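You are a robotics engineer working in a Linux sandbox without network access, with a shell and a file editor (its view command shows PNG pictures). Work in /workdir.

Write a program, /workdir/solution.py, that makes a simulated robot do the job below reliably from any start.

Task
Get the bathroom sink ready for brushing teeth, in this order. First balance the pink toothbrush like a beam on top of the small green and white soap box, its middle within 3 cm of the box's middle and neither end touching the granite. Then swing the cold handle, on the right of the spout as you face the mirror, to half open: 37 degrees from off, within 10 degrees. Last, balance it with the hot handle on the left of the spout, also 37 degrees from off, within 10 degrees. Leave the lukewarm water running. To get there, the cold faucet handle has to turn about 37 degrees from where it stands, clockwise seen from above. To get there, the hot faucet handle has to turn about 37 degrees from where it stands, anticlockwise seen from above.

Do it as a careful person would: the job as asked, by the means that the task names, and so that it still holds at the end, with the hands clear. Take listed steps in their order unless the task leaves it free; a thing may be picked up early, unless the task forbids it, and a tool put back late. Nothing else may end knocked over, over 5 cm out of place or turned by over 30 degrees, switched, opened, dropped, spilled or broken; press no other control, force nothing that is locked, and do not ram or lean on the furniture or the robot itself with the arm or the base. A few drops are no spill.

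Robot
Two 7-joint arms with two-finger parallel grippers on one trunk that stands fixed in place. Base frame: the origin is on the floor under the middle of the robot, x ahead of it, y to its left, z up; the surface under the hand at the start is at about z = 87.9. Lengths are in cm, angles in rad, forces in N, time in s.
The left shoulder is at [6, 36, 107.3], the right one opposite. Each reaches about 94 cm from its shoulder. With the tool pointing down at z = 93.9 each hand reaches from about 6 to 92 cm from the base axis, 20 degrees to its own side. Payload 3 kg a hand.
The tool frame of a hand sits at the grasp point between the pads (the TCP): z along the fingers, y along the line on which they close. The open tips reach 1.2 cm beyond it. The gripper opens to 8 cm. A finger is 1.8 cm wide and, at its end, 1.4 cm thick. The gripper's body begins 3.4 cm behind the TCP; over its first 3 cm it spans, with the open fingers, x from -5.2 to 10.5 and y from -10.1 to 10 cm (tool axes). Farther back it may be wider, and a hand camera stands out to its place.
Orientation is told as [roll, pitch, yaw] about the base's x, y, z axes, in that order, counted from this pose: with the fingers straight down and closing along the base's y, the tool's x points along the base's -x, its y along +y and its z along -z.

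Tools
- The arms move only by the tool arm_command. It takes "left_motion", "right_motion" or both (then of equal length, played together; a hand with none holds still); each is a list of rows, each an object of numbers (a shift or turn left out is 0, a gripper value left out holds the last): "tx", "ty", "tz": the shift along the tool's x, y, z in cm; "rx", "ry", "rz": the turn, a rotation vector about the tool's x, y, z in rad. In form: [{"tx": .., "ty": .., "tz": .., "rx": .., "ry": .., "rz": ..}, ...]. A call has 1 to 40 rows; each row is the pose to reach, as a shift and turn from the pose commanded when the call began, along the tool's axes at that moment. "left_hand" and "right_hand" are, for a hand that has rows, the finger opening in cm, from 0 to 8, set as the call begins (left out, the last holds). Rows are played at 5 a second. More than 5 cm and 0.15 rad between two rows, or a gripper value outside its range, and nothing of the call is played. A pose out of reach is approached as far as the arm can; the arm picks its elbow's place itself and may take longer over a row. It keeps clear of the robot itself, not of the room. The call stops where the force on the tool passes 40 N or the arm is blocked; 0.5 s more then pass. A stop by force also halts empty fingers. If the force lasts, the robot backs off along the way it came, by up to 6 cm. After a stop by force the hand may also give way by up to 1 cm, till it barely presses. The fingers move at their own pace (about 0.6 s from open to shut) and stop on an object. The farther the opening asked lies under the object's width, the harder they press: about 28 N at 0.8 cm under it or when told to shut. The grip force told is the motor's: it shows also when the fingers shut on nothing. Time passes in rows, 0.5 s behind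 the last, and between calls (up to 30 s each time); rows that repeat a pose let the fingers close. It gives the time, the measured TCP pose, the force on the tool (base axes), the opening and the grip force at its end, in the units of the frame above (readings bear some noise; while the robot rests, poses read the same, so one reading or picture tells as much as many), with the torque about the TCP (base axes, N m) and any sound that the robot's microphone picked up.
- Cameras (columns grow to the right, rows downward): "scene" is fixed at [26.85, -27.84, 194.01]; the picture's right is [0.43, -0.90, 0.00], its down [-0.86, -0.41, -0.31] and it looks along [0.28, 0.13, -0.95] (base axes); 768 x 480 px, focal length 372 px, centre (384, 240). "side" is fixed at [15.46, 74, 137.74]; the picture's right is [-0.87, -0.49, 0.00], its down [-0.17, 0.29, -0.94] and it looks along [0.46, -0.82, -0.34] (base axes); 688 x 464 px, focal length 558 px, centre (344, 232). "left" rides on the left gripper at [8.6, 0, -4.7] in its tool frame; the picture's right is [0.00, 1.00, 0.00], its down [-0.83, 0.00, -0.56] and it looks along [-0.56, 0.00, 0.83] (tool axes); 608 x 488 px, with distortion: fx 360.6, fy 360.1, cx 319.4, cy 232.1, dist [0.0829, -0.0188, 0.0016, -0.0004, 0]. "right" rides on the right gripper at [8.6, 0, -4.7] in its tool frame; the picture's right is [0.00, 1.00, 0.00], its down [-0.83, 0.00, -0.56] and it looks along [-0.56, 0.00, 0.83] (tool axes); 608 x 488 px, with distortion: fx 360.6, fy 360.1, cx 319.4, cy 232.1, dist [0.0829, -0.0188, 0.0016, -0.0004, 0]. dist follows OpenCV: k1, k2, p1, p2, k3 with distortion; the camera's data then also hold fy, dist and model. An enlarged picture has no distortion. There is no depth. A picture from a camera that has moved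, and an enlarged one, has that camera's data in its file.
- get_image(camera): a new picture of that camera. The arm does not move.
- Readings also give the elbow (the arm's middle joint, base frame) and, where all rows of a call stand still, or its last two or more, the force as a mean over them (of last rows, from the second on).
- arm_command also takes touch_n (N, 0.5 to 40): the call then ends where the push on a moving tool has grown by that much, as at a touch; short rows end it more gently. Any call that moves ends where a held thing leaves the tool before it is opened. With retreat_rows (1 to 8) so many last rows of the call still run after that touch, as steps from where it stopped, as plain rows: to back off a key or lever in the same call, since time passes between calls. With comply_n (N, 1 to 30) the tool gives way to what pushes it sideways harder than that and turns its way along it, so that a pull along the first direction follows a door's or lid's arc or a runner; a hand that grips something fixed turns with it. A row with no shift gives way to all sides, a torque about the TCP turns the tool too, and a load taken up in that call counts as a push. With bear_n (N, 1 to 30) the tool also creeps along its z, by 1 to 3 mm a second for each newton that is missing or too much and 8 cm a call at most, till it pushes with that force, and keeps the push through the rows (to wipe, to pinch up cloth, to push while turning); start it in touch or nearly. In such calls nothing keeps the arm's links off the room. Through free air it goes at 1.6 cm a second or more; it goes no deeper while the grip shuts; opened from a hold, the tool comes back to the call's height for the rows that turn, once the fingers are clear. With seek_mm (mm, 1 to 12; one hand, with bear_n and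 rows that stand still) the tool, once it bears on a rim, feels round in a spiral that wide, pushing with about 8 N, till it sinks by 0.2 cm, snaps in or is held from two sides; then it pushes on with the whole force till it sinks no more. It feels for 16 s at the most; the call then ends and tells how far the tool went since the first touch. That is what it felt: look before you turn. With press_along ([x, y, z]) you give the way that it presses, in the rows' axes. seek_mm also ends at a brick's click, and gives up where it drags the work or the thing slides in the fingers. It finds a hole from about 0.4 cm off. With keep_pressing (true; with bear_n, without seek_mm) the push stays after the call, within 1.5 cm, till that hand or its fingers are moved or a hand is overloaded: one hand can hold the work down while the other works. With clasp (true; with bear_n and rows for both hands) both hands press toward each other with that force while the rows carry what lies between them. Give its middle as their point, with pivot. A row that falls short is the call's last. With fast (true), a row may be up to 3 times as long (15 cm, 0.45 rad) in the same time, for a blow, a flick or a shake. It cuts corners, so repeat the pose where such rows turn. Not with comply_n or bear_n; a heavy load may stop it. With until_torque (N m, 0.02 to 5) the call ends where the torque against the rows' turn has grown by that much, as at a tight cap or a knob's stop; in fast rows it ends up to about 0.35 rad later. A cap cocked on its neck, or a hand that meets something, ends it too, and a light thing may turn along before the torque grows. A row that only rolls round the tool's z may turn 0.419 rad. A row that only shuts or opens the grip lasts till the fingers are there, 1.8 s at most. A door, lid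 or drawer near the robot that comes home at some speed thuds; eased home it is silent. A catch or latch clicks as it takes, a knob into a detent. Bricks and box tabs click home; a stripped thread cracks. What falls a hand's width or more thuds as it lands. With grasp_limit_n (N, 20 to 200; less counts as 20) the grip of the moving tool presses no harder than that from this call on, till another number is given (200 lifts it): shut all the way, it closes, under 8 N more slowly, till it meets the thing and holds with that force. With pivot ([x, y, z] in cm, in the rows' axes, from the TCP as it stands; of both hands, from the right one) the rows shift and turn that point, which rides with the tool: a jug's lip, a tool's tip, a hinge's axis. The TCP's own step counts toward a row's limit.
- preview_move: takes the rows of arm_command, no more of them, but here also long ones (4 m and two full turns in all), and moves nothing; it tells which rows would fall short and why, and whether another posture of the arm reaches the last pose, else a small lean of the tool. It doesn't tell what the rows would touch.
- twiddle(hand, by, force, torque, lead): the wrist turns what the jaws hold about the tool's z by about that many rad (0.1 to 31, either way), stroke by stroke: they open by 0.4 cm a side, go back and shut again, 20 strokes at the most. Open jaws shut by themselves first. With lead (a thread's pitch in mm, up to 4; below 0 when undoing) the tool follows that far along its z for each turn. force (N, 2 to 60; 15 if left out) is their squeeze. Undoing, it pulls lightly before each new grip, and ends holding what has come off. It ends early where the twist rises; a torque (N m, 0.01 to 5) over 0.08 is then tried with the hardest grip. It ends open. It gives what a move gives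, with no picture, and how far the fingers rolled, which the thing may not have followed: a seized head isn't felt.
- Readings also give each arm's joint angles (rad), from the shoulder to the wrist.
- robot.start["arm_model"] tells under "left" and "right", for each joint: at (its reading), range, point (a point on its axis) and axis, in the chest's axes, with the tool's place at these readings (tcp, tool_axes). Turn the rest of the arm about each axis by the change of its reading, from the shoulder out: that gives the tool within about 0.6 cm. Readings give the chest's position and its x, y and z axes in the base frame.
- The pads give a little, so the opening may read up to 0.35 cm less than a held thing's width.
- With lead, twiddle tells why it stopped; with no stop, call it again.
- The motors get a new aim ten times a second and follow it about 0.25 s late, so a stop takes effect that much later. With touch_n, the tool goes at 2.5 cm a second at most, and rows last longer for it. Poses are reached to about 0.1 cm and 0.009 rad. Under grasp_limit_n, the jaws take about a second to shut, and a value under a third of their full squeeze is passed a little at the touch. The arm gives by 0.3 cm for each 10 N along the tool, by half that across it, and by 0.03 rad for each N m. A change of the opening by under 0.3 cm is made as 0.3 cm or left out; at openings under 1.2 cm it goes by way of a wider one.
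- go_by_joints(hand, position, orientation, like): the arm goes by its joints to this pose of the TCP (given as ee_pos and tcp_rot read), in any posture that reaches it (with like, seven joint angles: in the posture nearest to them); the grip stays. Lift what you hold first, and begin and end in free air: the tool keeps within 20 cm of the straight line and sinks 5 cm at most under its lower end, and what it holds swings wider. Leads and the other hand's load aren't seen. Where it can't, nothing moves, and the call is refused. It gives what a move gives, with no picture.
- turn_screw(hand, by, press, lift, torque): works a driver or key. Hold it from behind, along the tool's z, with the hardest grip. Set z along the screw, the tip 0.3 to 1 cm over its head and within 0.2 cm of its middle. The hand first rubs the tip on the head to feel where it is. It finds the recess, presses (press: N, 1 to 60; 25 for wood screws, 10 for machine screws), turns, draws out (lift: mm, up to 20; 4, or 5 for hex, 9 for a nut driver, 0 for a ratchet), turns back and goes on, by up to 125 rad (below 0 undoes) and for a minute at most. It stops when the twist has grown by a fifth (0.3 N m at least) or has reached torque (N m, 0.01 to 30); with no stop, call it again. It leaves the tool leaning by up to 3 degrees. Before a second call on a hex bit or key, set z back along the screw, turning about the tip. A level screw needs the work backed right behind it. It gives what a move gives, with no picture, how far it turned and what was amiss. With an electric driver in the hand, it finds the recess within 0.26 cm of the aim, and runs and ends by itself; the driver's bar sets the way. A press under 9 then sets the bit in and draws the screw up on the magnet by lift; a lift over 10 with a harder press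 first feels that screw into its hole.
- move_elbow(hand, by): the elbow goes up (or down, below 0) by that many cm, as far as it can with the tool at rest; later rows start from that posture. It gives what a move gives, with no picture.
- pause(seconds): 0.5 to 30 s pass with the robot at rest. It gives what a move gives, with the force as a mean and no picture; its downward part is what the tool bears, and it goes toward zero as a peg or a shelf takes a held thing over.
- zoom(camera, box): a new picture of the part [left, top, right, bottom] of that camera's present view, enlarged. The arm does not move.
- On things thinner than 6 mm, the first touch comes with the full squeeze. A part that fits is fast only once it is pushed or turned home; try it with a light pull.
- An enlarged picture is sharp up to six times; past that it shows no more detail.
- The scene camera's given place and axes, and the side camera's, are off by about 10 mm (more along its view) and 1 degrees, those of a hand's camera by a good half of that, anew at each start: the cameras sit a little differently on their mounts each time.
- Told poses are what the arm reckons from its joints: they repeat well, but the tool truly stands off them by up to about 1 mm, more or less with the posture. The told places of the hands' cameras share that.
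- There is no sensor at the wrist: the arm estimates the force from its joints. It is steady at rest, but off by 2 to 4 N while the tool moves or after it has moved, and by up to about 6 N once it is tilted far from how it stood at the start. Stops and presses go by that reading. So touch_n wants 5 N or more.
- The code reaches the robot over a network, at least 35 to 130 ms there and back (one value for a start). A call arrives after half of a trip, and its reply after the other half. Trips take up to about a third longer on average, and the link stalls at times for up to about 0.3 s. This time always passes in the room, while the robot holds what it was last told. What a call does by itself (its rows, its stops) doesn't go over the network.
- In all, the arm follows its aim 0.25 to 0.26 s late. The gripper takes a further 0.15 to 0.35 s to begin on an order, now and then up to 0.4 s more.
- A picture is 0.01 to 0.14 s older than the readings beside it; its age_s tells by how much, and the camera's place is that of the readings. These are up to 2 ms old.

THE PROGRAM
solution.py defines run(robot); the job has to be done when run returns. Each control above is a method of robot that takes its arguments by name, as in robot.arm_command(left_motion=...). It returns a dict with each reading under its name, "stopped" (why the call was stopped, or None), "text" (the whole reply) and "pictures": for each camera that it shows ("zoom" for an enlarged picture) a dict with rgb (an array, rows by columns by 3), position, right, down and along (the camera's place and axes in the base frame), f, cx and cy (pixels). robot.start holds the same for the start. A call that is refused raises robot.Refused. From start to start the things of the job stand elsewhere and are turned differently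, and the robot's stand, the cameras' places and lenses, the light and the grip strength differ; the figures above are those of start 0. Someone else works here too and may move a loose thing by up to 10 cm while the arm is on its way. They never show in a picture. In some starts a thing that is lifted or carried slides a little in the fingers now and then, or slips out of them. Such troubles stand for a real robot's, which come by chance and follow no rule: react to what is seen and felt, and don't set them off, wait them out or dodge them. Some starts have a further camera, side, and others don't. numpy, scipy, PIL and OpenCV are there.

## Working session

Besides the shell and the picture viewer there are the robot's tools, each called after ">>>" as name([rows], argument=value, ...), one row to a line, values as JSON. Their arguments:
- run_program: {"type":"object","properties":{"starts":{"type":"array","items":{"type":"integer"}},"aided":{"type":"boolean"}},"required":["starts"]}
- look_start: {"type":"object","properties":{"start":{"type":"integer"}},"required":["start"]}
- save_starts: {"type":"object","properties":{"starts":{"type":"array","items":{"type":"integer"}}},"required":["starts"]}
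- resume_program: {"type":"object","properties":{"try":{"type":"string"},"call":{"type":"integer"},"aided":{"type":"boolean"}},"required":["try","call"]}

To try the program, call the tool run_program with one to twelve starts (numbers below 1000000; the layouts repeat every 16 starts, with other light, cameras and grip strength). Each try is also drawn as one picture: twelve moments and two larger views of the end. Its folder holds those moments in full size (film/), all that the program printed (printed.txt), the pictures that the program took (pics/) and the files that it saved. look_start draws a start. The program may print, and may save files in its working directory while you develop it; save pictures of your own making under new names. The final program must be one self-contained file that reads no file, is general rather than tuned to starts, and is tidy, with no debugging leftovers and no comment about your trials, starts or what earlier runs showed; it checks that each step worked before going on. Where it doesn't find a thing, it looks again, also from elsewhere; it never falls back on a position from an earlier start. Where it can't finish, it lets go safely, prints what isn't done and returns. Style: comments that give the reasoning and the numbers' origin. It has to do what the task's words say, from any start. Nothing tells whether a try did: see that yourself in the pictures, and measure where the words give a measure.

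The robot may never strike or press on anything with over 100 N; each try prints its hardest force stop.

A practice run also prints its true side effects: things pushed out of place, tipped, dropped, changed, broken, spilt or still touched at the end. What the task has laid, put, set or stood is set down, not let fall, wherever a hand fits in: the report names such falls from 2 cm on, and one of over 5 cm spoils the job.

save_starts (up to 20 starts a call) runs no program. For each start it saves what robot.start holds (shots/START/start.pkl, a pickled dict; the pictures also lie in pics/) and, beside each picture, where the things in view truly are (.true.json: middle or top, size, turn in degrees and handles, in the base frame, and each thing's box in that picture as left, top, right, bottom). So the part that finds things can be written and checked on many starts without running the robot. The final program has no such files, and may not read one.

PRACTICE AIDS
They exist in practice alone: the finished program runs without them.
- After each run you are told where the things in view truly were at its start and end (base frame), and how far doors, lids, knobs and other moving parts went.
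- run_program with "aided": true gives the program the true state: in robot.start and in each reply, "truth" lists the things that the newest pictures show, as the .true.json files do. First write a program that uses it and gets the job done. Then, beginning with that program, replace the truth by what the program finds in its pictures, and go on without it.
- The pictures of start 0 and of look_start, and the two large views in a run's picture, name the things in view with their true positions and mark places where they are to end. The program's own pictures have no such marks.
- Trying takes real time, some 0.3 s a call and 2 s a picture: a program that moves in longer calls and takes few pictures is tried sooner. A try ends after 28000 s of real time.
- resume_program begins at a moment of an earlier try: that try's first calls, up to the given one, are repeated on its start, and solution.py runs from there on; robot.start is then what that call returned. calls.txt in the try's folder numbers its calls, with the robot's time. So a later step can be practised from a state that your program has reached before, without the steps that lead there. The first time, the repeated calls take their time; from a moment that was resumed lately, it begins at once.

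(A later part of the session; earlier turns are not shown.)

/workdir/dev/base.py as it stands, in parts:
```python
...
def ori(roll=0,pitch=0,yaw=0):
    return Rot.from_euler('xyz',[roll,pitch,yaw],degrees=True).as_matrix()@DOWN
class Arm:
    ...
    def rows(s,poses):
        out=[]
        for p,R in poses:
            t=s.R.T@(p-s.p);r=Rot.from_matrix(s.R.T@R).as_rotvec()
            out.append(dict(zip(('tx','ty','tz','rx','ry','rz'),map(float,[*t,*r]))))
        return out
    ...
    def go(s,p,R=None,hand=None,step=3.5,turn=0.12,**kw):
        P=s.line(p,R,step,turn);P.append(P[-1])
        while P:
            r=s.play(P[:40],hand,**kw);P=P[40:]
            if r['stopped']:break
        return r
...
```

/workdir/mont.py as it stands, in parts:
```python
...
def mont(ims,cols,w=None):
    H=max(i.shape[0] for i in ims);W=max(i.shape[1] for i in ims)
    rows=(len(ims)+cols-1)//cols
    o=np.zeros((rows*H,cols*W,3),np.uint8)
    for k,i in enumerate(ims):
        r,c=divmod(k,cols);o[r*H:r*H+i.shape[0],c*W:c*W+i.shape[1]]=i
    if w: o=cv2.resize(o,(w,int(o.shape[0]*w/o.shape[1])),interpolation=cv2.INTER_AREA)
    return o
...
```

```bash
cd /workdir; ls; ls dev runs; cat geo.py; cat dev/base.py; cat dev/ex3.py
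```

```text
dev
geo.py
lay.py
mont.py
pics
runs
shots
solution.py
start0
v
dev:
base.py
ex1.py
ex2.py
ex3.py
opt.py
opt2.py
opt3.py
opt4.py

runs:
002_start0
003_start0
004_start0
005_start0
006_start1
007_start0
007_start10
007_start11
007_start12
007_start13
007_start14
007_start2
007_start5
007_start6
007_start8
import pickle,cv2,numpy as np
from scipy.spatial.transform import Rotation as Rot
from scipy.optimize import least_squares
class View:
    def __init__(s,pic,corr=None):
        s.pic=pic;s.rgb=pic['rgb'];s.p0=np.array(pic['position'],float)
        A=np.array([pic['right'],pic['down'],pic['along']],float).T
        u,_,vt=np.linalg.svd(A);s.A0=u@vt
        s.K=np.array([[pic['f'],0,pic['cx']],[0,pic.get('fy',pic['f']),pic['cy']],[0,0,1.]])
        s.d=np.array(pic.get('dist',np.zeros(5)),float);s.fix(np.zeros(6) if corr is None else corr)
    def fix(s,c):
        s.p=s.p0+s.A0@c[:3];s.A=s.A0@Rot.from_rotvec(c[3:6]).as_matrix()
    def norm(s,uv):
        n=cv2.undistortPoints(np.array(uv,float).reshape(-1,1,2),s.K,s.d).reshape(-1,2)
        return np.c_[n,np.ones(len(n))]
    def rays(s,uv): return s.norm(uv)@s.A.T
    def proj(s,X):
        X=np.array(X,float);sh=X.shape[:-1]
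        c=(X.reshape(-1,3)-s.p)@s.A;x=c[:,0]/c[:,2];y=c[:,1]/c[:,2];r=x*x+y*y
        k1,k2,p1,p2,k3=s.d;g=1+k1*r+k2*r*r+k3*r**3
        u=x*g+2*p1*x*y+p2*(r+2*x*x);v=y*g+p1*(r+2*y*y)+2*p2*x*y
        return np.c_[s.K[0,0]*u+s.K[0,2],s.K[1,1]*v+s.K[1,2]].reshape(*sh,2)
    def plane(s,uv,z,ax=2):
        d=s.rays(uv);return s.p+d*((z-s.p[ax])/d[:,ax])[:,None]
def tri(vs,uvs):
    A=np.zeros((3,3));b=np.zeros(3)
    for v,uv in zip(vs,uvs):
        d=v.rays([uv])[0];d/=np.linalg.norm(d);M=np.eye(3)-np.outer(d,d);A+=M;b+=M@v.p
    X=np.linalg.solve(A,b)
    return X.round(2),[round(float(np.linalg.norm(v.proj(X)-uv)),1) for v,uv in zip(vs,uvs)]
def matches(V):
    sift=cv2.SIFT_create(contrastThreshold=0.02);F=[sift.detectAndCompute(cv2.cvtColor(v.rgb,cv2.COLOR_RGB2GRAY),None) for v in V];M=[]
    for i in range(len(V)):
        for j in range(i+1,len(V)):
            m=[a for a,b in cv2.BFMatcher().knnMatch(F[i][1],F[j][1],2) if a.distance<.7*b.distance]
            if len(m)<10:continue
            a=np.array([F[i][0][x.queryIdx].pt for x in m]);b=np.array([F[j][0][x.trainIdx].pt for x in m])
            k=np.linalg.norm(a-b,axis=1)>3
            M.append((i,j,V[i].norm(a[k]),V[j].norm(b[k])))
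    return M
def epi(V,M,c):
    for v in V:v.fix(c)
    o=[]
    for i,j,a,b in M:
        a=a@V[i].A.T;b=b@V[j].A.T;t=V[j].p-V[i].p
        n=np.cross(t,a);n2=np.cross(t,b)
        o.append(360*np.sum(n*b,1)/np.sqrt((n*n).sum(1)+(n2*n2).sum(1)))
    return np.concatenate(o)
def cloud(V,M):
    P=[]
    for i,j,a,b in M:
        a=a@V[i].A.T;b=b@V[j].A.T;t=V[j].p-V[i].p
        if np.linalg.norm(t)<5:continue
        n=np.cross(a,b);nn=(n*n).sum(1)
        s=(np.cross(t,b)*n).sum(1)/nn;u=(np.cross(t,a)*n).sum(1)/nn
        X=V[i].p+a*s[:,None];Y=V[j].p+b*u[:,None]
        k=(np.linalg.norm(X-Y,axis=1)<.1)&(s>0);P.append((X+Y)[k]/2)
    return np.concatenate(P)
def calib(V):
    M=matches(V)
    r=least_squares(lambda c:np.r_[epi(V,M,c),c[:3]/.6,c[3:]/.01],np.zeros(6),loss='cauchy',f_scale=.5,x_scale=[1,1,1,.02,.02,.02])
    e=epi(V,M,r.x);print('corr',r.x.round(4),len(e),np.median(abs(e)))
    return r.x,M
import pickle
import numpy as np
from scipy.spatial.transform import Rotation as Rot
DOWN = np.diag([-1.0, 1.0, -1.0])
def ori(roll=0,pitch=0,yaw=0):
    return Rot.from_euler('xyz',[roll,pitch,yaw],degrees=True).as_matrix()@DOWN
class Arm:
    def __init__(s,robot,side):
        s.robot=robot;s.side=side;s.read(robot.start);s.p,s.R=s.mp.copy(),s.mR.copy()
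    def read(s,r):
        s.last=r
        s.mp=np.array(r[s.side+'_ee_pos']);s.mR=Rot.from_euler('xyz',r[s.side+'_tcp_rot']).as_matrix()@DOWN
        s.gap=r[s.side+'_finger_gap'];s.force=np.array(r[s.side+'_ft_force'])
    def rows(s,poses):
        out=[]
        for p,R in poses:
            t=s.R.T@(p-s.p);r=Rot.from_matrix(s.R.T@R).as_rotvec()
            out.append(dict(zip(('tx','ty','tz','rx','ry','rz'),map(float,[*t,*r]))))
        return out
    def play(s,poses,hand=None,**kw):
        kw[s.side+'_motion']=s.rows(poses)
        if hand is not None: kw[s.side+'_hand']=hand
        r=s.robot.arm_command(**kw);s.read(r)
        if r['stopped'] or np.linalg.norm(s.mp-poses[-1][0])>0.5:
            print('STOP',r['stopped'],s.mp,poses[-1][0],r['text'][-400:]);s.p,s.R=s.mp.copy(),s.mR.copy()
        else: s.p,s.R=np.array(poses[-1][0],float),poses[-1][1]
        return r
    def line(s,p,R=None,step=3.5,turn=0.12):
        p=np.array(p,float);R=s.R if R is None else R
        rv=Rot.from_matrix(s.R.T@R).as_rotvec()
        n=max(1,int(np.ceil(max(np.linalg.norm(p-s.p)/step,np.linalg.norm(rv)/turn))))
        return [(s.p+(p-s.p)*k/n,s.R@Rot.from_rotvec(rv*k/n).as_matrix()) for k in range(1,n+1)]
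    def go(s,p,R=None,hand=None,step=3.5,turn=0.12,**kw):
        P=s.line(p,R,step,turn);P.append(P[-1])
        while P:
            r=s.play(P[:40],hand,**kw);P=P[40:]
            if r['stopped']:break
        return r
def truth(r,name):
    return [t for t in r['truth'] if t['name']==name][0]
def Rz(a): return Rot.from_euler('z',a,degrees=True).as_matrix()
def att(tilt,az,spin):
    lean=np.array([np.cos(np.radians(az)),np.sin(np.radians(az)),0])
    return Rot.from_rotvec(np.cross([0,0,1],lean)*np.radians(tilt)).as_matrix()@Rz(spin)@DOWN
def pose2(s,R,r,a,g,fs,gap):
    along=Rz(s*a)@np.array([-.08,s,0]);along/=np.linalg.norm(along)
    c=Rz(s*a)@np.array([-.075*r,s*r,9.7])+[0,5.2*s,0]
    n=np.cross(along,R[:,2]);sn=np.linalg.norm(n);n/=sn;n*=np.sign(n@(Rz(s*a)@[1,0,0]))
    hy,cy=(1.45,0) if fs==0 else (.72,fs*(g/2+.72))
    sup=.9*abs(n@R[:,0])+hy*abs(n@R[:,1])
    return c+n*(sup+.55+gap)-R[:,1]*cy
def run(robot):
    L=Arm(robot,'left');R=Arm(robot,'right');log=[];T={}
    def S(n):return T[n]['centre'],T[n]['yaw'],T[n]['tilt']
    def snap(a,tag):
        r=robot.get_image(camera=a.side)
        for t in r['truth']:T[t['name']]=t
        log.append(dict(tag=tag,pic=r['pictures'][a.side],p=a.mp,R=a.mR,q=a.last[a.side+'_joint angles'],gap=a.gap,T=dict(T)))
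    for t in robot.start['truth']:T[t['name']]=t
    F=(np.array(T['cold faucet handle']['pivot'])+T['hot faucet handle']['pivot'])/2;F[2]=87.9;wall=F[0]+5.2
    try:
        y=R.p[1];R.go([*R.p[:2],125]);L.go([*L.p[:2],125])
        for k,(x,dy,p,yw) in enumerate([(36,0,10,0),(46,-12,-12,-25),(40,-24,4,25),(wall-22,-32,15,0),(wall-22,-10,15,0),(wall-48,-22,12,0)]):
            R.go([x,y+dy,125],ori(0,p,yw));snap(R,f'r{k}')
        b=np.array(T['bar soap box']['centre'])
        R.go([b[0]-10,b[1],114],ori());snap(R,'box')
        g=np.array(T['pink toothbrush']['centre']);g[2]=87.9
        R.go(g+[-2,0,16],ori(0,10,0),hand=4);snap(R,'b0')
        g=np.array(T['pink toothbrush']['centre']);g[2]=87.9;g[0]+=.5
        R.go(g+[-2,0,6],ori(0,-12,0));snap(R,'b1')
        g=np.array(T['pink toothbrush']['centre']);g[2]=87.9;g[0]+=.5
        R.go(g+[0,0,4]);R.go(g+[0,0,1.55],step=1.2);snap(R,'b2')
        r=R.play([(R.p,R.R)]*5,hand=0);print('grip',R.gap,r['right_finger_force'],R.force);snap(R,'b3')
        R.go(g+[0,0,6.5],step=1.5);snap(R,'b4');print(R.gap,S('pink toothbrush'))
        b=np.array(T['bar soap box']['centre']);d=b-g;d[2]=0;d/=np.linalg.norm(d);yaw=np.clip(np.degrees(np.arctan2(d[1],d[0])),-20,20)
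        p=b-d*14;p[2]=87.9+7.5
        R.go(p,ori(0,-12,yaw),step=2);snap(R,'b5');print(R.gap,S('pink toothbrush'))
        b=np.array(T['bar soap box']['centre']);p=b-d*2;p[2]=87.9+7.5
        if p[0]+9.5<wall:
            R.go(p,step=2);snap(R,'b6');print(R.gap,S('pink toothbrush'))
            p[2]=87.9+3.2+1.65;R.go(p,step=1,touch_n=6);print('F',R.force)
        else:
            R.go(g+[0,0,7],ori(0,-12,0),step=2);R.go(g+[0,0,1.65],step=1)
        R.play([(R.p,R.R)]*5,hand=4);R.go(R.p+[0,0,5],step=1.5);R.go(R.p+[-4,0,12],ori());snap(R,'b7');print(S('pink toothbrush'),S('bar soap box'))
        R.go([R.p[0],R.p[1],125]);R.go([35,y-15,125])
        y=L.p[1]
        for k,(x,dy,p,yw) in enumerate([(36,0,10,0),(46,4,-12,-25),(42,-10,4,25)]):
            L.go([x,y+dy,125],ori(0,p,yw));snap(L,f'l{k}')
        def look(tag):
            for k,v in enumerate((-6,6)):
                L.go(F+[-9,v,28],ori(),hand=8);snap(L,f'{tag}{k}')
            print(tag,T['cold faucet handle']['now'],T['hot faucet handle']['now'])
        look('fa')
        for s,A,g,fs,up,tag in((-1,att(42,142,84),8,-1,[-.9,.35,1],'fb'),(1,ori(0,-25,0),0,0,[-.4,0,1],'fc')):
            up=np.array(up)/np.linalg.norm(up)
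            p=F+pose2(s,A,4.9,0,g,fs,.6)
            r=L.go(p+up*22,A,hand=g)
            L.go(p+up*6,step=2.5);r=L.go(p,step=1,touch_n=8);print(' q',r['left_joint angles'],L.force)
            if r['stopped']:
                L.go(L.p+up*15);continue
            P=[(F+pose2(s,A,4.9,a,g,fs,0),A) for a in np.linspace(0,37,10)]
            r=L.play(P+P[-1:]);print(' F',L.force)
            p=F+pose2(s,A,4.9,37,g,fs,.7);L.go(p,step=.4);L.go(p+up*6,step=1.5);L.go(p+up*22)
            look(tag)
    finally:
        pickle.dump(log,open('log.pkl','wb'))
```

```bash
cd /workdir; cat lay.py; python3 lay.py; cat mont.py; nproc; free -g; python3 -c "import cv2, scipy, numpy; print(cv2.__version__, scipy.__version__, numpy.__version__)"
```

```text
import json,pickle,sys,glob
for s in map(int,sys.argv[1:]):
    st=pickle.load(open(f'shots/{s}/start.pkl','rb'))
    T={}
    for f in glob.glob(f'shots/{s}/pics/*.true.json'):
        for t in json.load(open(f))['things']:
            T[t['name']]=t
    print('==',s,list(st['pictures']),'L',st['left_ee_pos'],st['left_tcp_rot'],'R',st['right_ee_pos'],st['right_tcp_rot'],'chest',st['chest position'], 'scene',st['pictures']['scene']['position'])
    for n,t in T.items():
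        if 'clip' in n or 'trigger' in n: continue
        print('   ',n,{k:v for k,v in t.items() if k in('centre','size','yaw','pivot','handles','now','foot_top_z')})
import sys,cv2,numpy as np
def mont(ims,cols,w=None):
    H=max(i.shape[0] for i in ims);W=max(i.shape[1] for i in ims)
    rows=(len(ims)+cols-1)//cols
    o=np.zeros((rows*H,cols*W,3),np.uint8)
    for k,i in enumerate(ims):
        r,c=divmod(k,cols);o[r*H:r*H+i.shape[0],c*W:c*W+i.shape[1]]=i
    if w: o=cv2.resize(o,(w,int(o.shape[0]*w/o.shape[1])),interpolation=cv2.INTER_AREA)
    return o
if __name__=='__main__':
    cv2.imwrite(sys.argv[1],mont([cv2.imread(f) for f in sys.argv[4:]],int(sys.argv[2]),int(sys.argv[3]) or None))
2
               total        used        free      shared  buff/cache   available
Mem:               3           0           3           0           0           3
Swap:              0           0           0
4.12.0 1.16.1 2.3.5
```

```bash
cd /workdir; python3 - <<'E'
import json,pickle,glob
for s in range(16):
    st=pickle.load(open(f'shots/{s}/start.pkl','rb'))
    T={}
    for f in glob.glob(f'shots/{s}/pics/*.true.json'):
        for t in json.load(open(f))['things']:
            T[t['name']]=t
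    c=T.get('cold faucet handle',{}).get('pivot')
    print(s,'side' in st['pictures'],'L',[round(x) for x in st['left_ee_pos']],'R',[round(x) for x in st['right_ee_pos']],'cold',c,'brush',T['pink toothbrush']['centre'] if 'pink toothbrush' in T else None,'box',(T['bar soap box']['centre'],T['bar soap box']['yaw']) if 'bar soap box' in T else None)
print(T['pink toothbrush'],T['bar soap box'],T['cold faucet handle'],list(T))
E
python3 - <<'E'
import pickle,cv2,sys
sys.path.insert(0,'/workdir')
from mont import mont
L=pickle.load(open('/workdir/runs/007_start11/log.pkl','rb'))
ims=[]
for l in L:
    im=l['pic']['rgb'][...,::-1].copy();cv2.putText(im,l['tag'],(10,40),0,1.3,(0,0,255),3);ims.append(im)
cv2.imwrite('/workdir/v/a.png',mont(ims,6,2000))
E
```

```text
0 True L [54, 27, 121] R [50, -21, 116] cold [77.8, 17.4, 91.9] brush [45.1, -45.8, 88.6] box ([76.4, -39.8, 89.5], -61.0)
1 True L [53, 37, 120] R [63, -9, 121] cold [72.8, 22.4, 91.9] brush [44.5, -35.9, 88.6] box ([58.9, -34.6, 89.5], 98.0)
2 True L [51, 21, 119] R [59, -17, 117] cold [72.8, 12.4, 91.9] brush [44.6, -37.9, 88.6] box ([66.7, -36.9, 89.5], -70.0)
3 True L [58, 26, 121] R [50, -12, 120] cold [77.8, 17.4, 91.9] brush [41.7, -46.4, 88.6] box ([74.3, -40.7, 89.5], -30.0)
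4 True L [48, 34, 111] R [51, -13, 113] cold [77.8, 17.4, 91.9] brush [42.8, -34.6, 88.6] box ([62.4, -35.5, 89.5], -172.0)
5 True L [65, 18, 117] R [59, -21, 117] cold [67.8, 7.4, 91.9] brush [40.4, -43.3, 88.6] box ([65.6, -51.2, 89.5], 171.0)
6 True L [63, 28, 118] R [54, -11, 119] cold [67.8, 17.4, 91.9] brush [33.1, -46.9, 88.6] box ([64.6, -41.7, 89.5], -60.0)
7 True L [64, 27, 117] R [64, -13, 115] cold [67.8, 17.4, 91.9] brush [34.5, -48.0, 88.6] box ([62.3, -37.5, 89.5], 46.0)
8 True L [53, 38, 112] R [65, -14, 114] cold [67.8, 17.4, 91.9] brush [38.8, -32.4, 88.6] box ([65.0, -37.1, 89.5], 36.0)
9 True L [49, 33, 112] R [61, -18, 112] cold [77.8, 17.4, 91.9] brush [43.3, -31.2, 88.6] box ([67.0, -37.6, 89.5], 113.0)
10 True L [48, 33, 115] R [63, -24, 112] cold [77.8, 17.4, 91.9] brush [46.6, -42.4, 88.6] box ([66.0, -33.6, 89.5], 28.0)
11 True L [57, 36, 113] R [67, -13, 117] cold [77.8, 17.4, 91.9] brush [52.4, -32.9, 88.6] box ([70.4, -29.3, 89.5], 94.0)
12 True L [56, 38, 113] R [51, -10, 114] cold [72.8, 22.4, 91.9] brush [54.0, -41.0, 88.6] box ([71.3, -37.9, 89.5], 166.0)
13 True L [47, 38, 115] R [48, -2, 112] cold [67.8, 27.4, 91.9] brush [48.0, -35.9, 88.6] box ([62.5, -19.5, 89.5], -77.0)
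14 True L [33, 4, 112] R [40, -32, 114] cold [67.8, -2.6, 91.9] brush [48.9, -64.3, 88.6] box ([63.5, -57.5, 89.5], 30.0)
15 True L [50, 32, 119] R [50, -14, 111] cold [77.8, 17.4, 91.9] brush [48.5, -38.6, 88.6] box ([70.0, -43.6, 89.5], 109.0)
{'name': 'pink toothbrush', 'centre': [48.5, -38.6, 88.6], 'size': [18.2, 1.3, 1.5], 'yaw': 180.0, 'tilt': 0, 'foot_top_z': [87.9, 89.4]} {'name': 'bar soap box', 'centre': [70.0, -43.6, 89.5], 'size': [9.0, 6.0, 3.2], 'yaw': 109.0, 'tilt': 0, 'foot_top_z': [87.9, 91.1]} {'name': 'cold faucet handle', 'centre': [77.7, 16.2, 94.4], 'handles': [[77.5, 12.6, 97.4]], 'moves': 'turns', 'axis': [0.0, 0.0, -1.0], 'pivot': [77.8, 17.4, 91.9], 'now': 0.0, 'shut_open': [0.0, 75.0], 'box': [119, 313, 212, 372]} ['pink toothbrush', 'bar soap box', 'cold faucet handle', 'hot faucet handle', 'orange washcloth', 'mini hair clip jaw', 'mini hair clip', 'tall plastic cup', 'bathroom spray trigger', 'lilac soap pump', 'blue soap pump', 'bathroom spray', 'lilac soap bottle', 'blue soap bottle']
```

View /workdir/v/a.png

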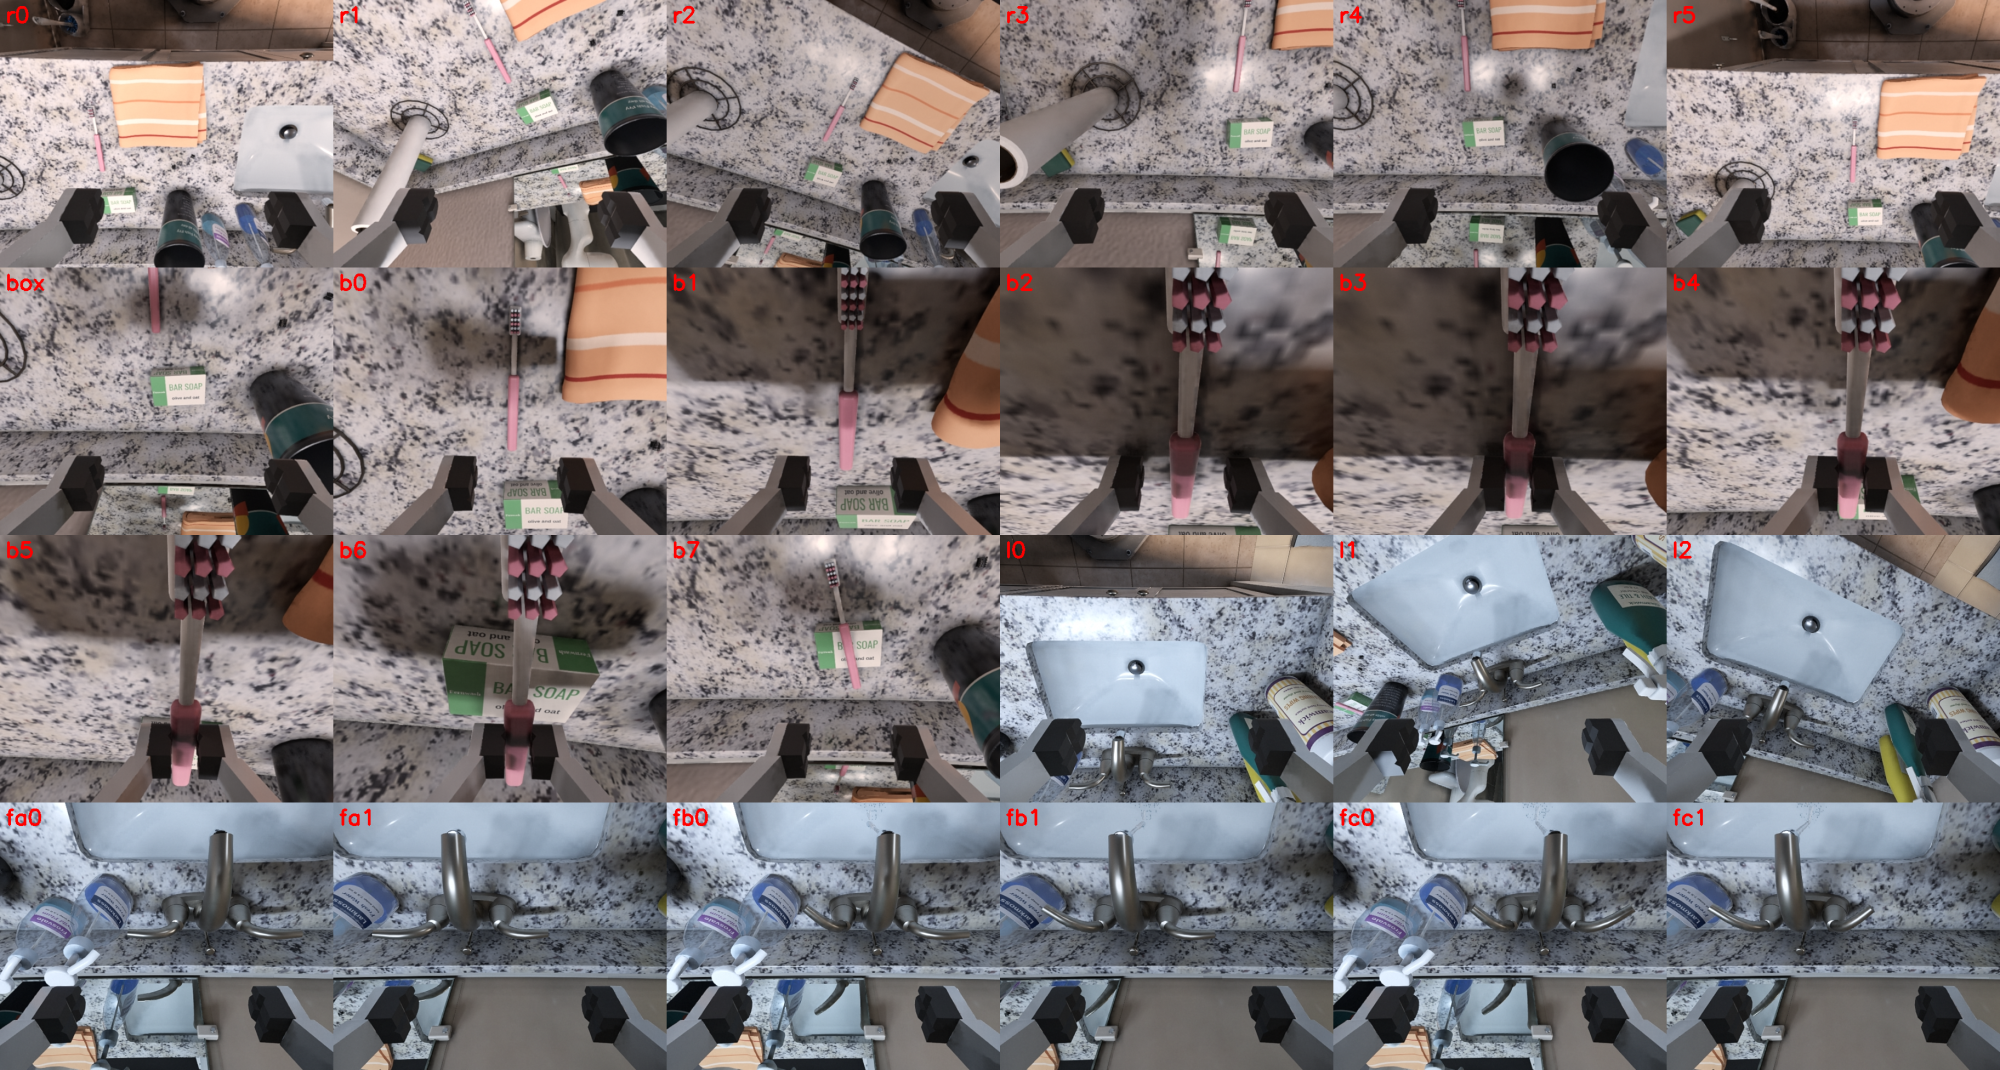

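```bash
cd /workdir; python3 - <<'E'
import pickle,numpy as np
for s in (2,8,6):
    L=pickle.load(open(f'runs/007_start{s}/log.pkl','rb'))
    for l in L[:14]:
        T=l['T'];b=T['pink toothbrush']
        print(s,l['tag'],l['p'],b['centre'],b['yaw'],b['tilt'],T['bar soap box']['centre'],np.round(l['q'],2),l['gap'])
E
cat runs/007_start8/printed.txt | cut -c1-600 | head -20; python3 - <<'E'
import pickle
st=pickle.load(open('/workdir/shots/0/start.pkl','rb'))
print(st['arm_model']['right'])
print([k for k in st])
E
```

```text
2 r0 [ 35.91 -16.71 125.02] [44.6, -37.9, 88.6] 180.0 0 [66.7, -36.9, 89.5] [ 0.33 -0.53  0.14  2.1   0.15  1.72  0.45] 8.0
2 r1 [ 46.   -28.71 125.  ] [44.6, -37.9, 88.6] 180.0 0 [66.7, -36.9, 89.5] [ 0.11 -0.58  0.09  2.22 -0.08  1.34  0.64] 8.0
2 r2 [ 40.03 -40.65 124.99] [44.6, -37.9, 88.6] 180.0 0 [66.7, -36.9, 89.5] [ 0.27 -0.65 -0.26  2.18 -0.18  1.66 -0.38] 8.0
2 r3 [ 55.98 -48.67 124.99] [44.6, -37.9, 88.6] 180.0 0 [66.7, -36.9, 89.5] [ 0.17  0.06 -0.41  1.5  -0.04  1.84 -0.25] 8.0
2 r4 [ 56.01 -26.65 125.02] [44.6, -37.9, 88.6] 180.0 0 [66.7, -36.9, 89.5] [ 0.36  0.04 -0.2   1.52  0.04  1.84  0.17] 8.0
2 r5 [ 29.96 -38.68 124.99] [44.6, -37.9, 88.6] 180.0 0 [66.7, -36.9, 89.5] [ 0.29 -0.86 -0.22  2.28 -0.14  1.9   0.13] 8.0
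2 box [ 56.75 -36.86 113.96] [44.6, -37.9, 88.6] 180.0 0 [66.7, -36.9, 89.5] [ 0.36 -0.18 -0.36  2.08 -0.06  1.23  0.04] 8.0
2 b0 [ 42.61 -37.91 103.86] [44.6, -37.9, 88.6] 180.0 0 [66.7, -36.9, 89.5] [ 0.33 -0.44 -0.36  2.55 -0.16  1.19  0.09] 4.0
2 b1 [ 43.08 -37.85  93.94] [38.3, -42.7, 88.6] 178.0 0 [66.7, -36.9, 89.5] [ 0.25 -0.4  -0.38  2.92 -0.31  0.39  0.16] 4.0
2 b2 [ 38.81 -42.62  89.5 ] [38.3, -42.7, 88.6] 178.0 0 [66.7, -36.9, 89.5] [ 0.21 -0.36 -0.6   3.03 -0.53  0.24  0.12] 4.0
2 b3 [ 38.77 -42.67  89.45] [38.3, -42.6, 88.7] 179.0 0 [66.7, -36.9, 89.5] [ 0.21 -0.35 -0.6   3.03 -0.53  0.24  0.12] 1.22
2 b4 [ 38.76 -42.68  94.4 ] [38.3, -42.7, 93.6] 180.0 0 [66.7, -36.9, 89.5] [ 0.18 -0.58 -0.55  3.01 -0.5   0.48  0.11] 1.22
2 b5 [ 52.99 -39.72  95.41] [52.5, -39.8, 94.6] -168.0 0 [66.7, -36.9, 89.5] [ 0.62 -0.15 -0.73  2.61 -0.07  0.45 -0.26] 1.22
2 b6 [ 64.79 -37.3   95.41] [64.3, -37.4, 94.6] -168.0 0 [66.7, -36.9, 89.5] [ 0.67  0.25 -0.7   2.2   0.39  0.58 -0.51] 1.22
8 r0 [ 35.98 -13.63 124.99] [38.8, -32.4, 88.6] 180.0 0 [65.0, -37.1, 89.5] [ 0.37 -0.48  0.16  2.06  0.16  1.71  0.51] 8.0
8 r1 [ 46.   -25.61 124.98] [38.8, -32.4, 88.6] 180.0 0 [65.0, -37.1, 89.5] [ 0.16 -0.56  0.12  2.2  -0.07  1.34  0.71] 8.0
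8 r2 [ 39.95 -37.62 124.97] [38.8, -32.4, 88.6] 180.0 0 [65.0, -37.1, 89.5] [ 0.32 -0.65 -0.24  2.19 -0.17  1.66 -0.31] 8.0
8 r3 [ 51.06 -45.69 125.01] [38.8, -32.4, 88.6] 180.0 0 [65.0, -37.1, 89.5] [ 0.22 -0.13 -0.37  1.71 -0.09  1.82 -0.15] 8.0
8 r4 [ 50.99 -23.59 125.05] [38.8, -32.4, 88.6] 180.0 0 [65.0, -37.1, 89.5] [ 0.37 -0.11 -0.12  1.7   0.05  1.81  0.26] 8.0
8 r5 [ 24.95 -35.57 125.02] [38.8, -32.4, 88.6] 180.0 0 [65.0, -37.1, 89.5] [ 0.31 -0.99 -0.14  2.36 -0.08  1.98  0.22] 8.0
8 box [ 55.   -37.04 113.99] [38.8, -32.4, 88.6] 180.0 0 [65.0, -37.1, 89.5] [ 0.38 -0.23 -0.37  2.13 -0.09  1.23  0.05] 8.0
8 b0 [ 36.76 -32.34 103.88] [38.8, -32.4, 88.6] 180.0 0 [65.0, -37.1, 89.5] [ 0.37 -0.64 -0.26  2.71 -0.12  1.22  0.23] 3.99
8 b1 [ 37.3  -32.33  93.88] [33.4, -33.2, 88.6] 180.0 0 [65.0, -37.1, 89.5] [ 0.7  -0.74 -0.82  3.03 -0.93  0.66  0.74] 3.99
8 b2 [ 36.61 -32.47  93.42] [33.4, -33.2, 88.6] 180.0 0 [65.0, -37.1, 89.5] [ 0.83 -0.88 -0.98  3.03 -1.11  0.8   0.84] 3.99
8 b3 [ 36.6  -32.48  93.42] [33.4, -33.2, 88.6] 180.0 0 [65.0, -37.1, 89.5] [ 0.83 -0.88 -0.98  3.03 -1.11  0.8   0.84] 0.0
8 b4 [ 36.6  -32.48  93.42] [33.4, -33.2, 88.6] 180.0 0 [65.0, -37.1, 89.5] [ 0.83 -0.88 -0.98  3.03 -1.11  0.8   0.84] 0.0
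8 b5 [ 51.11 -35.45  95.38] [33.4, -33.2, 88.6] 180.0 0 [65.0, -37.1, 89.5] [ 1.25 -0.53 -1.31  2.6  -0.93  0.68  0.8 ] 0.0
8 b6 [ 63.04 -37.03  95.39] [33.4, -33.2, 88.6] 180.0 0 [65.0, -37.1, 89.5] [ 1.85 -0.53 -1.84  2.22 -0.85  0.72  0.69] 0.0
6 r0 [ 35.95 -11.52 125.05] [33.1, -46.9, 88.6] 180.0 0 [64.6, -41.7, 89.5] [ 0.43 -0.44  0.15  2.03  0.16  1.69  0.57] 7.99
6 r1 [ 46.02 -23.52 125.03] [33.1, -46.9, 88.6] 180.0 0 [64.6, -41.7, 89.5] [ 0.22 -0.53  0.11  2.18 -0.09  1.34  0.77] 7.99
6 r2 [ 40.03 -35.49 125.05] [33.1, -46.9, 88.6] 180.0 0 [64.6, -41.7, 89.5] [ 0.38 -0.65 -0.24  2.18 -0.16  1.66 -0.25] 7.99
6 r3 [ 51.   -43.44 124.97] [33.1, -46.9, 88.6] 180.0 0 [64.6, -41.7, 89.5] [ 0.27 -0.15 -0.38  1.73 -0.08  1.81 -0.11] 7.99
6 r4 [ 51.03 -21.5  124.94] [33.1, -46.9, 88.6] 180.0 0 [64.6, -41.7, 89.5] [ 0.42 -0.09 -0.14  1.68  0.06  1.8   0.3 ] 7.99
6 r5 [ 24.99 -33.53 124.96] [33.1, -46.9, 88.6] 180.0 0 [64.6, -41.7, 89.5] [ 0.39 -0.99 -0.14  2.36 -0.06  1.96  0.31] 7.99
6 box [ 54.65 -41.67 113.97] [33.1, -46.9, 88.6] 180.0 0 [64.6, -41.7, 89.5] [ 0.42 -0.25 -0.49  2.13 -0.12  1.24 -0.02] 7.99
6 b0 [ 31.1  -46.92 103.92] [33.1, -46.9, 88.6] 180.0 0 [64.6, -41.7, 89.5] [ 0.17 -0.86 -0.5   2.79 -0.41  1.36 -0.01] 4.01
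6 b1 [ 31.71 -47.03  94.62] [33.1, -46.9, 88.6] 180.0 0 [64.6, -41.7, 89.5] [-1.46 -1.72  1.25  3.03  1.44  1.72 -1.33] 4.01
6 b2 [ 33.59 -46.82  89.49] [33.1, -46.9, 88.6] 180.0 0 [64.6, -41.7, 89.5] [-1.41 -1.46  1.44  3.02  1.6   1.43 -1.31] 4.01
6 b3 [ 33.59 -46.82  89.49] [33.1, -46.8, 88.7] -180.0 0 [64.6, -41.7, 89.5] [-1.41 -1.46  1.44  3.02  1.6   1.43 -1.31] 1.22
6 b4 [ 33.53 -46.82  94.5 ] [33.0, -46.8, 93.6] -180.0 0 [64.6, -41.7, 89.5] [-1.4  -1.44  1.21  3.    1.36  1.44 -1.28] 1.22
6 b5 [ 50.77 -44.01  95.43] [50.3, -44.1, 94.6] -171.0 2 [64.6, -41.7, 89.5] [-1.68 -1.32  1.39  2.52  1.48  1.41 -1.26] 1.22
6 b6 [ 62.62 -42.1   95.43] [62.2, -42.2, 94.6] -171.0 1 [64.6, -41.7, 89.5] [-1.9  -1.31  1.5   2.16  1.5   1.4  -1.1 ] 1.22
STOP None [ 36.63 -32.46  93.52] [ 33.9 -33.2  91.9] [0.815, -0.864, -0.963, 3.033, -1.091, 0.778, 0.829]
right_elbow: [-3.4, -55.91, 131.4]
right hand out of reach, approached as far as the arm can: row 1 (row 1: the arm would meet the robot's body; short by 1.3 cm and 0.0 rad)
right joints allow a turn about the tool's z of: [1.222, -0.175]
chest position: [0.01, -0.05, 107.29]
chest axes: [[1.0, 0.0, 0.0], [0.0, 1.0, 0.0003], [0.0, -0.0003, 1.0]]
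STOP None [ 36.61 -32.47  93.42] [ 33.9  -33.2   89.45] les: [0.831, -0.878, -0.984, 3.032, -1.11, 0.796, 0.84]
right_elbow: [-3.4, -56.41, 130.99]
right hand out of reach, approached as far as the arm can: row 1 (row 1: the arm would meet the robot's body; short by 0.9 cm and 0.0 rad)
right joints allow a turn about the tool's z of: [1.222, 0.0]
chest position: [0.01, -0.0, 107.29]
chest axes: [[1.0, 0.0, 0.0], [0.0, 1.0, -0.0002], [0.0, 0.0002, 1.0]]
grip 0.0 27.9 [-2.5  1.7  1.1]
STOP None [ 36.6  -32.48  93.42] [ 33.9 -33.2  94.4] nt angles: [0.829, -0.878, -0.983, 3.032, -1.11, 0.796, 0.84]
right_elbow: [-3.4, -56.41, 130.99]
right hand out of reach, approached as far as the arm can: row 1 (row 1: the arm would meet the robot's body; short by 1.5 cm and 0.0 rad)
right joints allow a turn about the tool's z of: [1.222, 0.0]
chest position: [0.01, -0.02, 107.29]
chest axes: [[1.0, 0.0, 0.0], [0.0, 1.0, 0.0], [0.0, 0.0, 1.0]]
0.0 ([33.4, -33.2, 88.6], 180.0, 0)
{'at': [0.15324, -0.30561, 0.1508, 2.1567, 0.04643, 1.28701, 0.28449], 'range': [[-2.86234, 2.86234], [-1.72788, 1.72788], [-2.86234, 2.86234], [0.10472, 3.03687], [-2.86234, 2.86234], [-0.57596, 3.12414], [-3.64774, 2.07694]], 'point': [[6.0, -36.0, 0.0], [6.0, -36.0, 0.0], [-3.4, -37.45, 30.14], [4.1, -35.04, 32.59], [41.6, -23.69, 29.77], [41.6, -23.69, 29.77], [50.05, -21.23, 19.08]], 'axis': [[0.0, 0.0, 1.0], [-0.1526, 0.9883, 0.0], [-0.2974, -0.0459, 0.9537], [-0.2924, 0.9552, -0.0452], [0.9217, 0.2689, -0.2794], [-0.2803, 0.9599, -0.0007], [0.0008, -0.0005, -1.0]], 'slides': [False, False, False, False, False, False, False], 'tcp': [50.06, -21.24, 9.08], 'tool_axes': [[-1.0, 0.0004, -0.0008], [0.0004, 1.0, -0.0005], [0.0008, -0.0005, -1.0]]}
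['stopped', 'text', 'time', 'left_ee_pos', 'left_tcp_rot', 'left_ft_force', 'left_moment', 'left_finger_gap', 'left_finger_force', 'left_joint angles', 'left_elbow', 'right_ee_pos', 'right_tcp_rot', 'right_ft_force', 'right_moment', 'right_finger_gap', 'right_finger_force', 'right_joint angles', 'right_elbow', 'chest position', 'chest axes', 'pictures', 'arm_model']
```

```bash
cd /workdir; cat > dev/ex4.py <<'E'
def run(robot):
    L=Arm(robot,'left');R=Arm(robot,'right');log=[];T={}
    def snap(a,tag):
        r=robot.get_image(camera=a.side)
        for t in r['truth']:T[t['name']]=t
        log.append(dict(tag=tag,pic=r['pictures'][a.side],p=a.mp,R=a.mR,q=a.last[a.side+'_joint angles'],gap=a.gap,T=dict(T)))
    for t in robot.start['truth']:T[t['name']]=t
    wall=T['cold faucet handle']['pivot'][0]+5.2
    try:
        y=R.p[1];R.go([*R.p[:2],125]);L.go([*L.p[:2],125])
        for k,(x,dy,p,yw) in enumerate([(36,0,10,0),(46,-12,-12,-25),(38,-24,10,25),(wall-24,-20,12,0)]):
            A=ori(0,p,yw)
            for j,b in enumerate((3,-3)):
                R.go(np.array([x,y+dy,125])+A[:,1]*b,A);snap(R,f'r{k}{j}')
        for p,A in (([33,-33,89.5],ori(0,-12,0)),([33,-33,89.5],ori(0,10,0))):
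            r=robot.preview_move(right_motion=R.rows([(np.array(p),A)]));print({k:v for k,v in r.items() if k not in('truth','pictures')})
        y=L.p[1]
        for k,(x,dy,p,yw) in enumerate([(36,0,10,0),(46,4,-12,-25),(42,-10,4,25),(wall-22,-6,8,0)]):
            L.go([x,y+dy,125],ori(0,p,yw));snap(L,f'l{k}')
    finally:
        pickle.dump(log,open('log.pkl','wb'))
E
cat dev/base.py dev/ex4.py > solution.py
```

```text
(no output)
```

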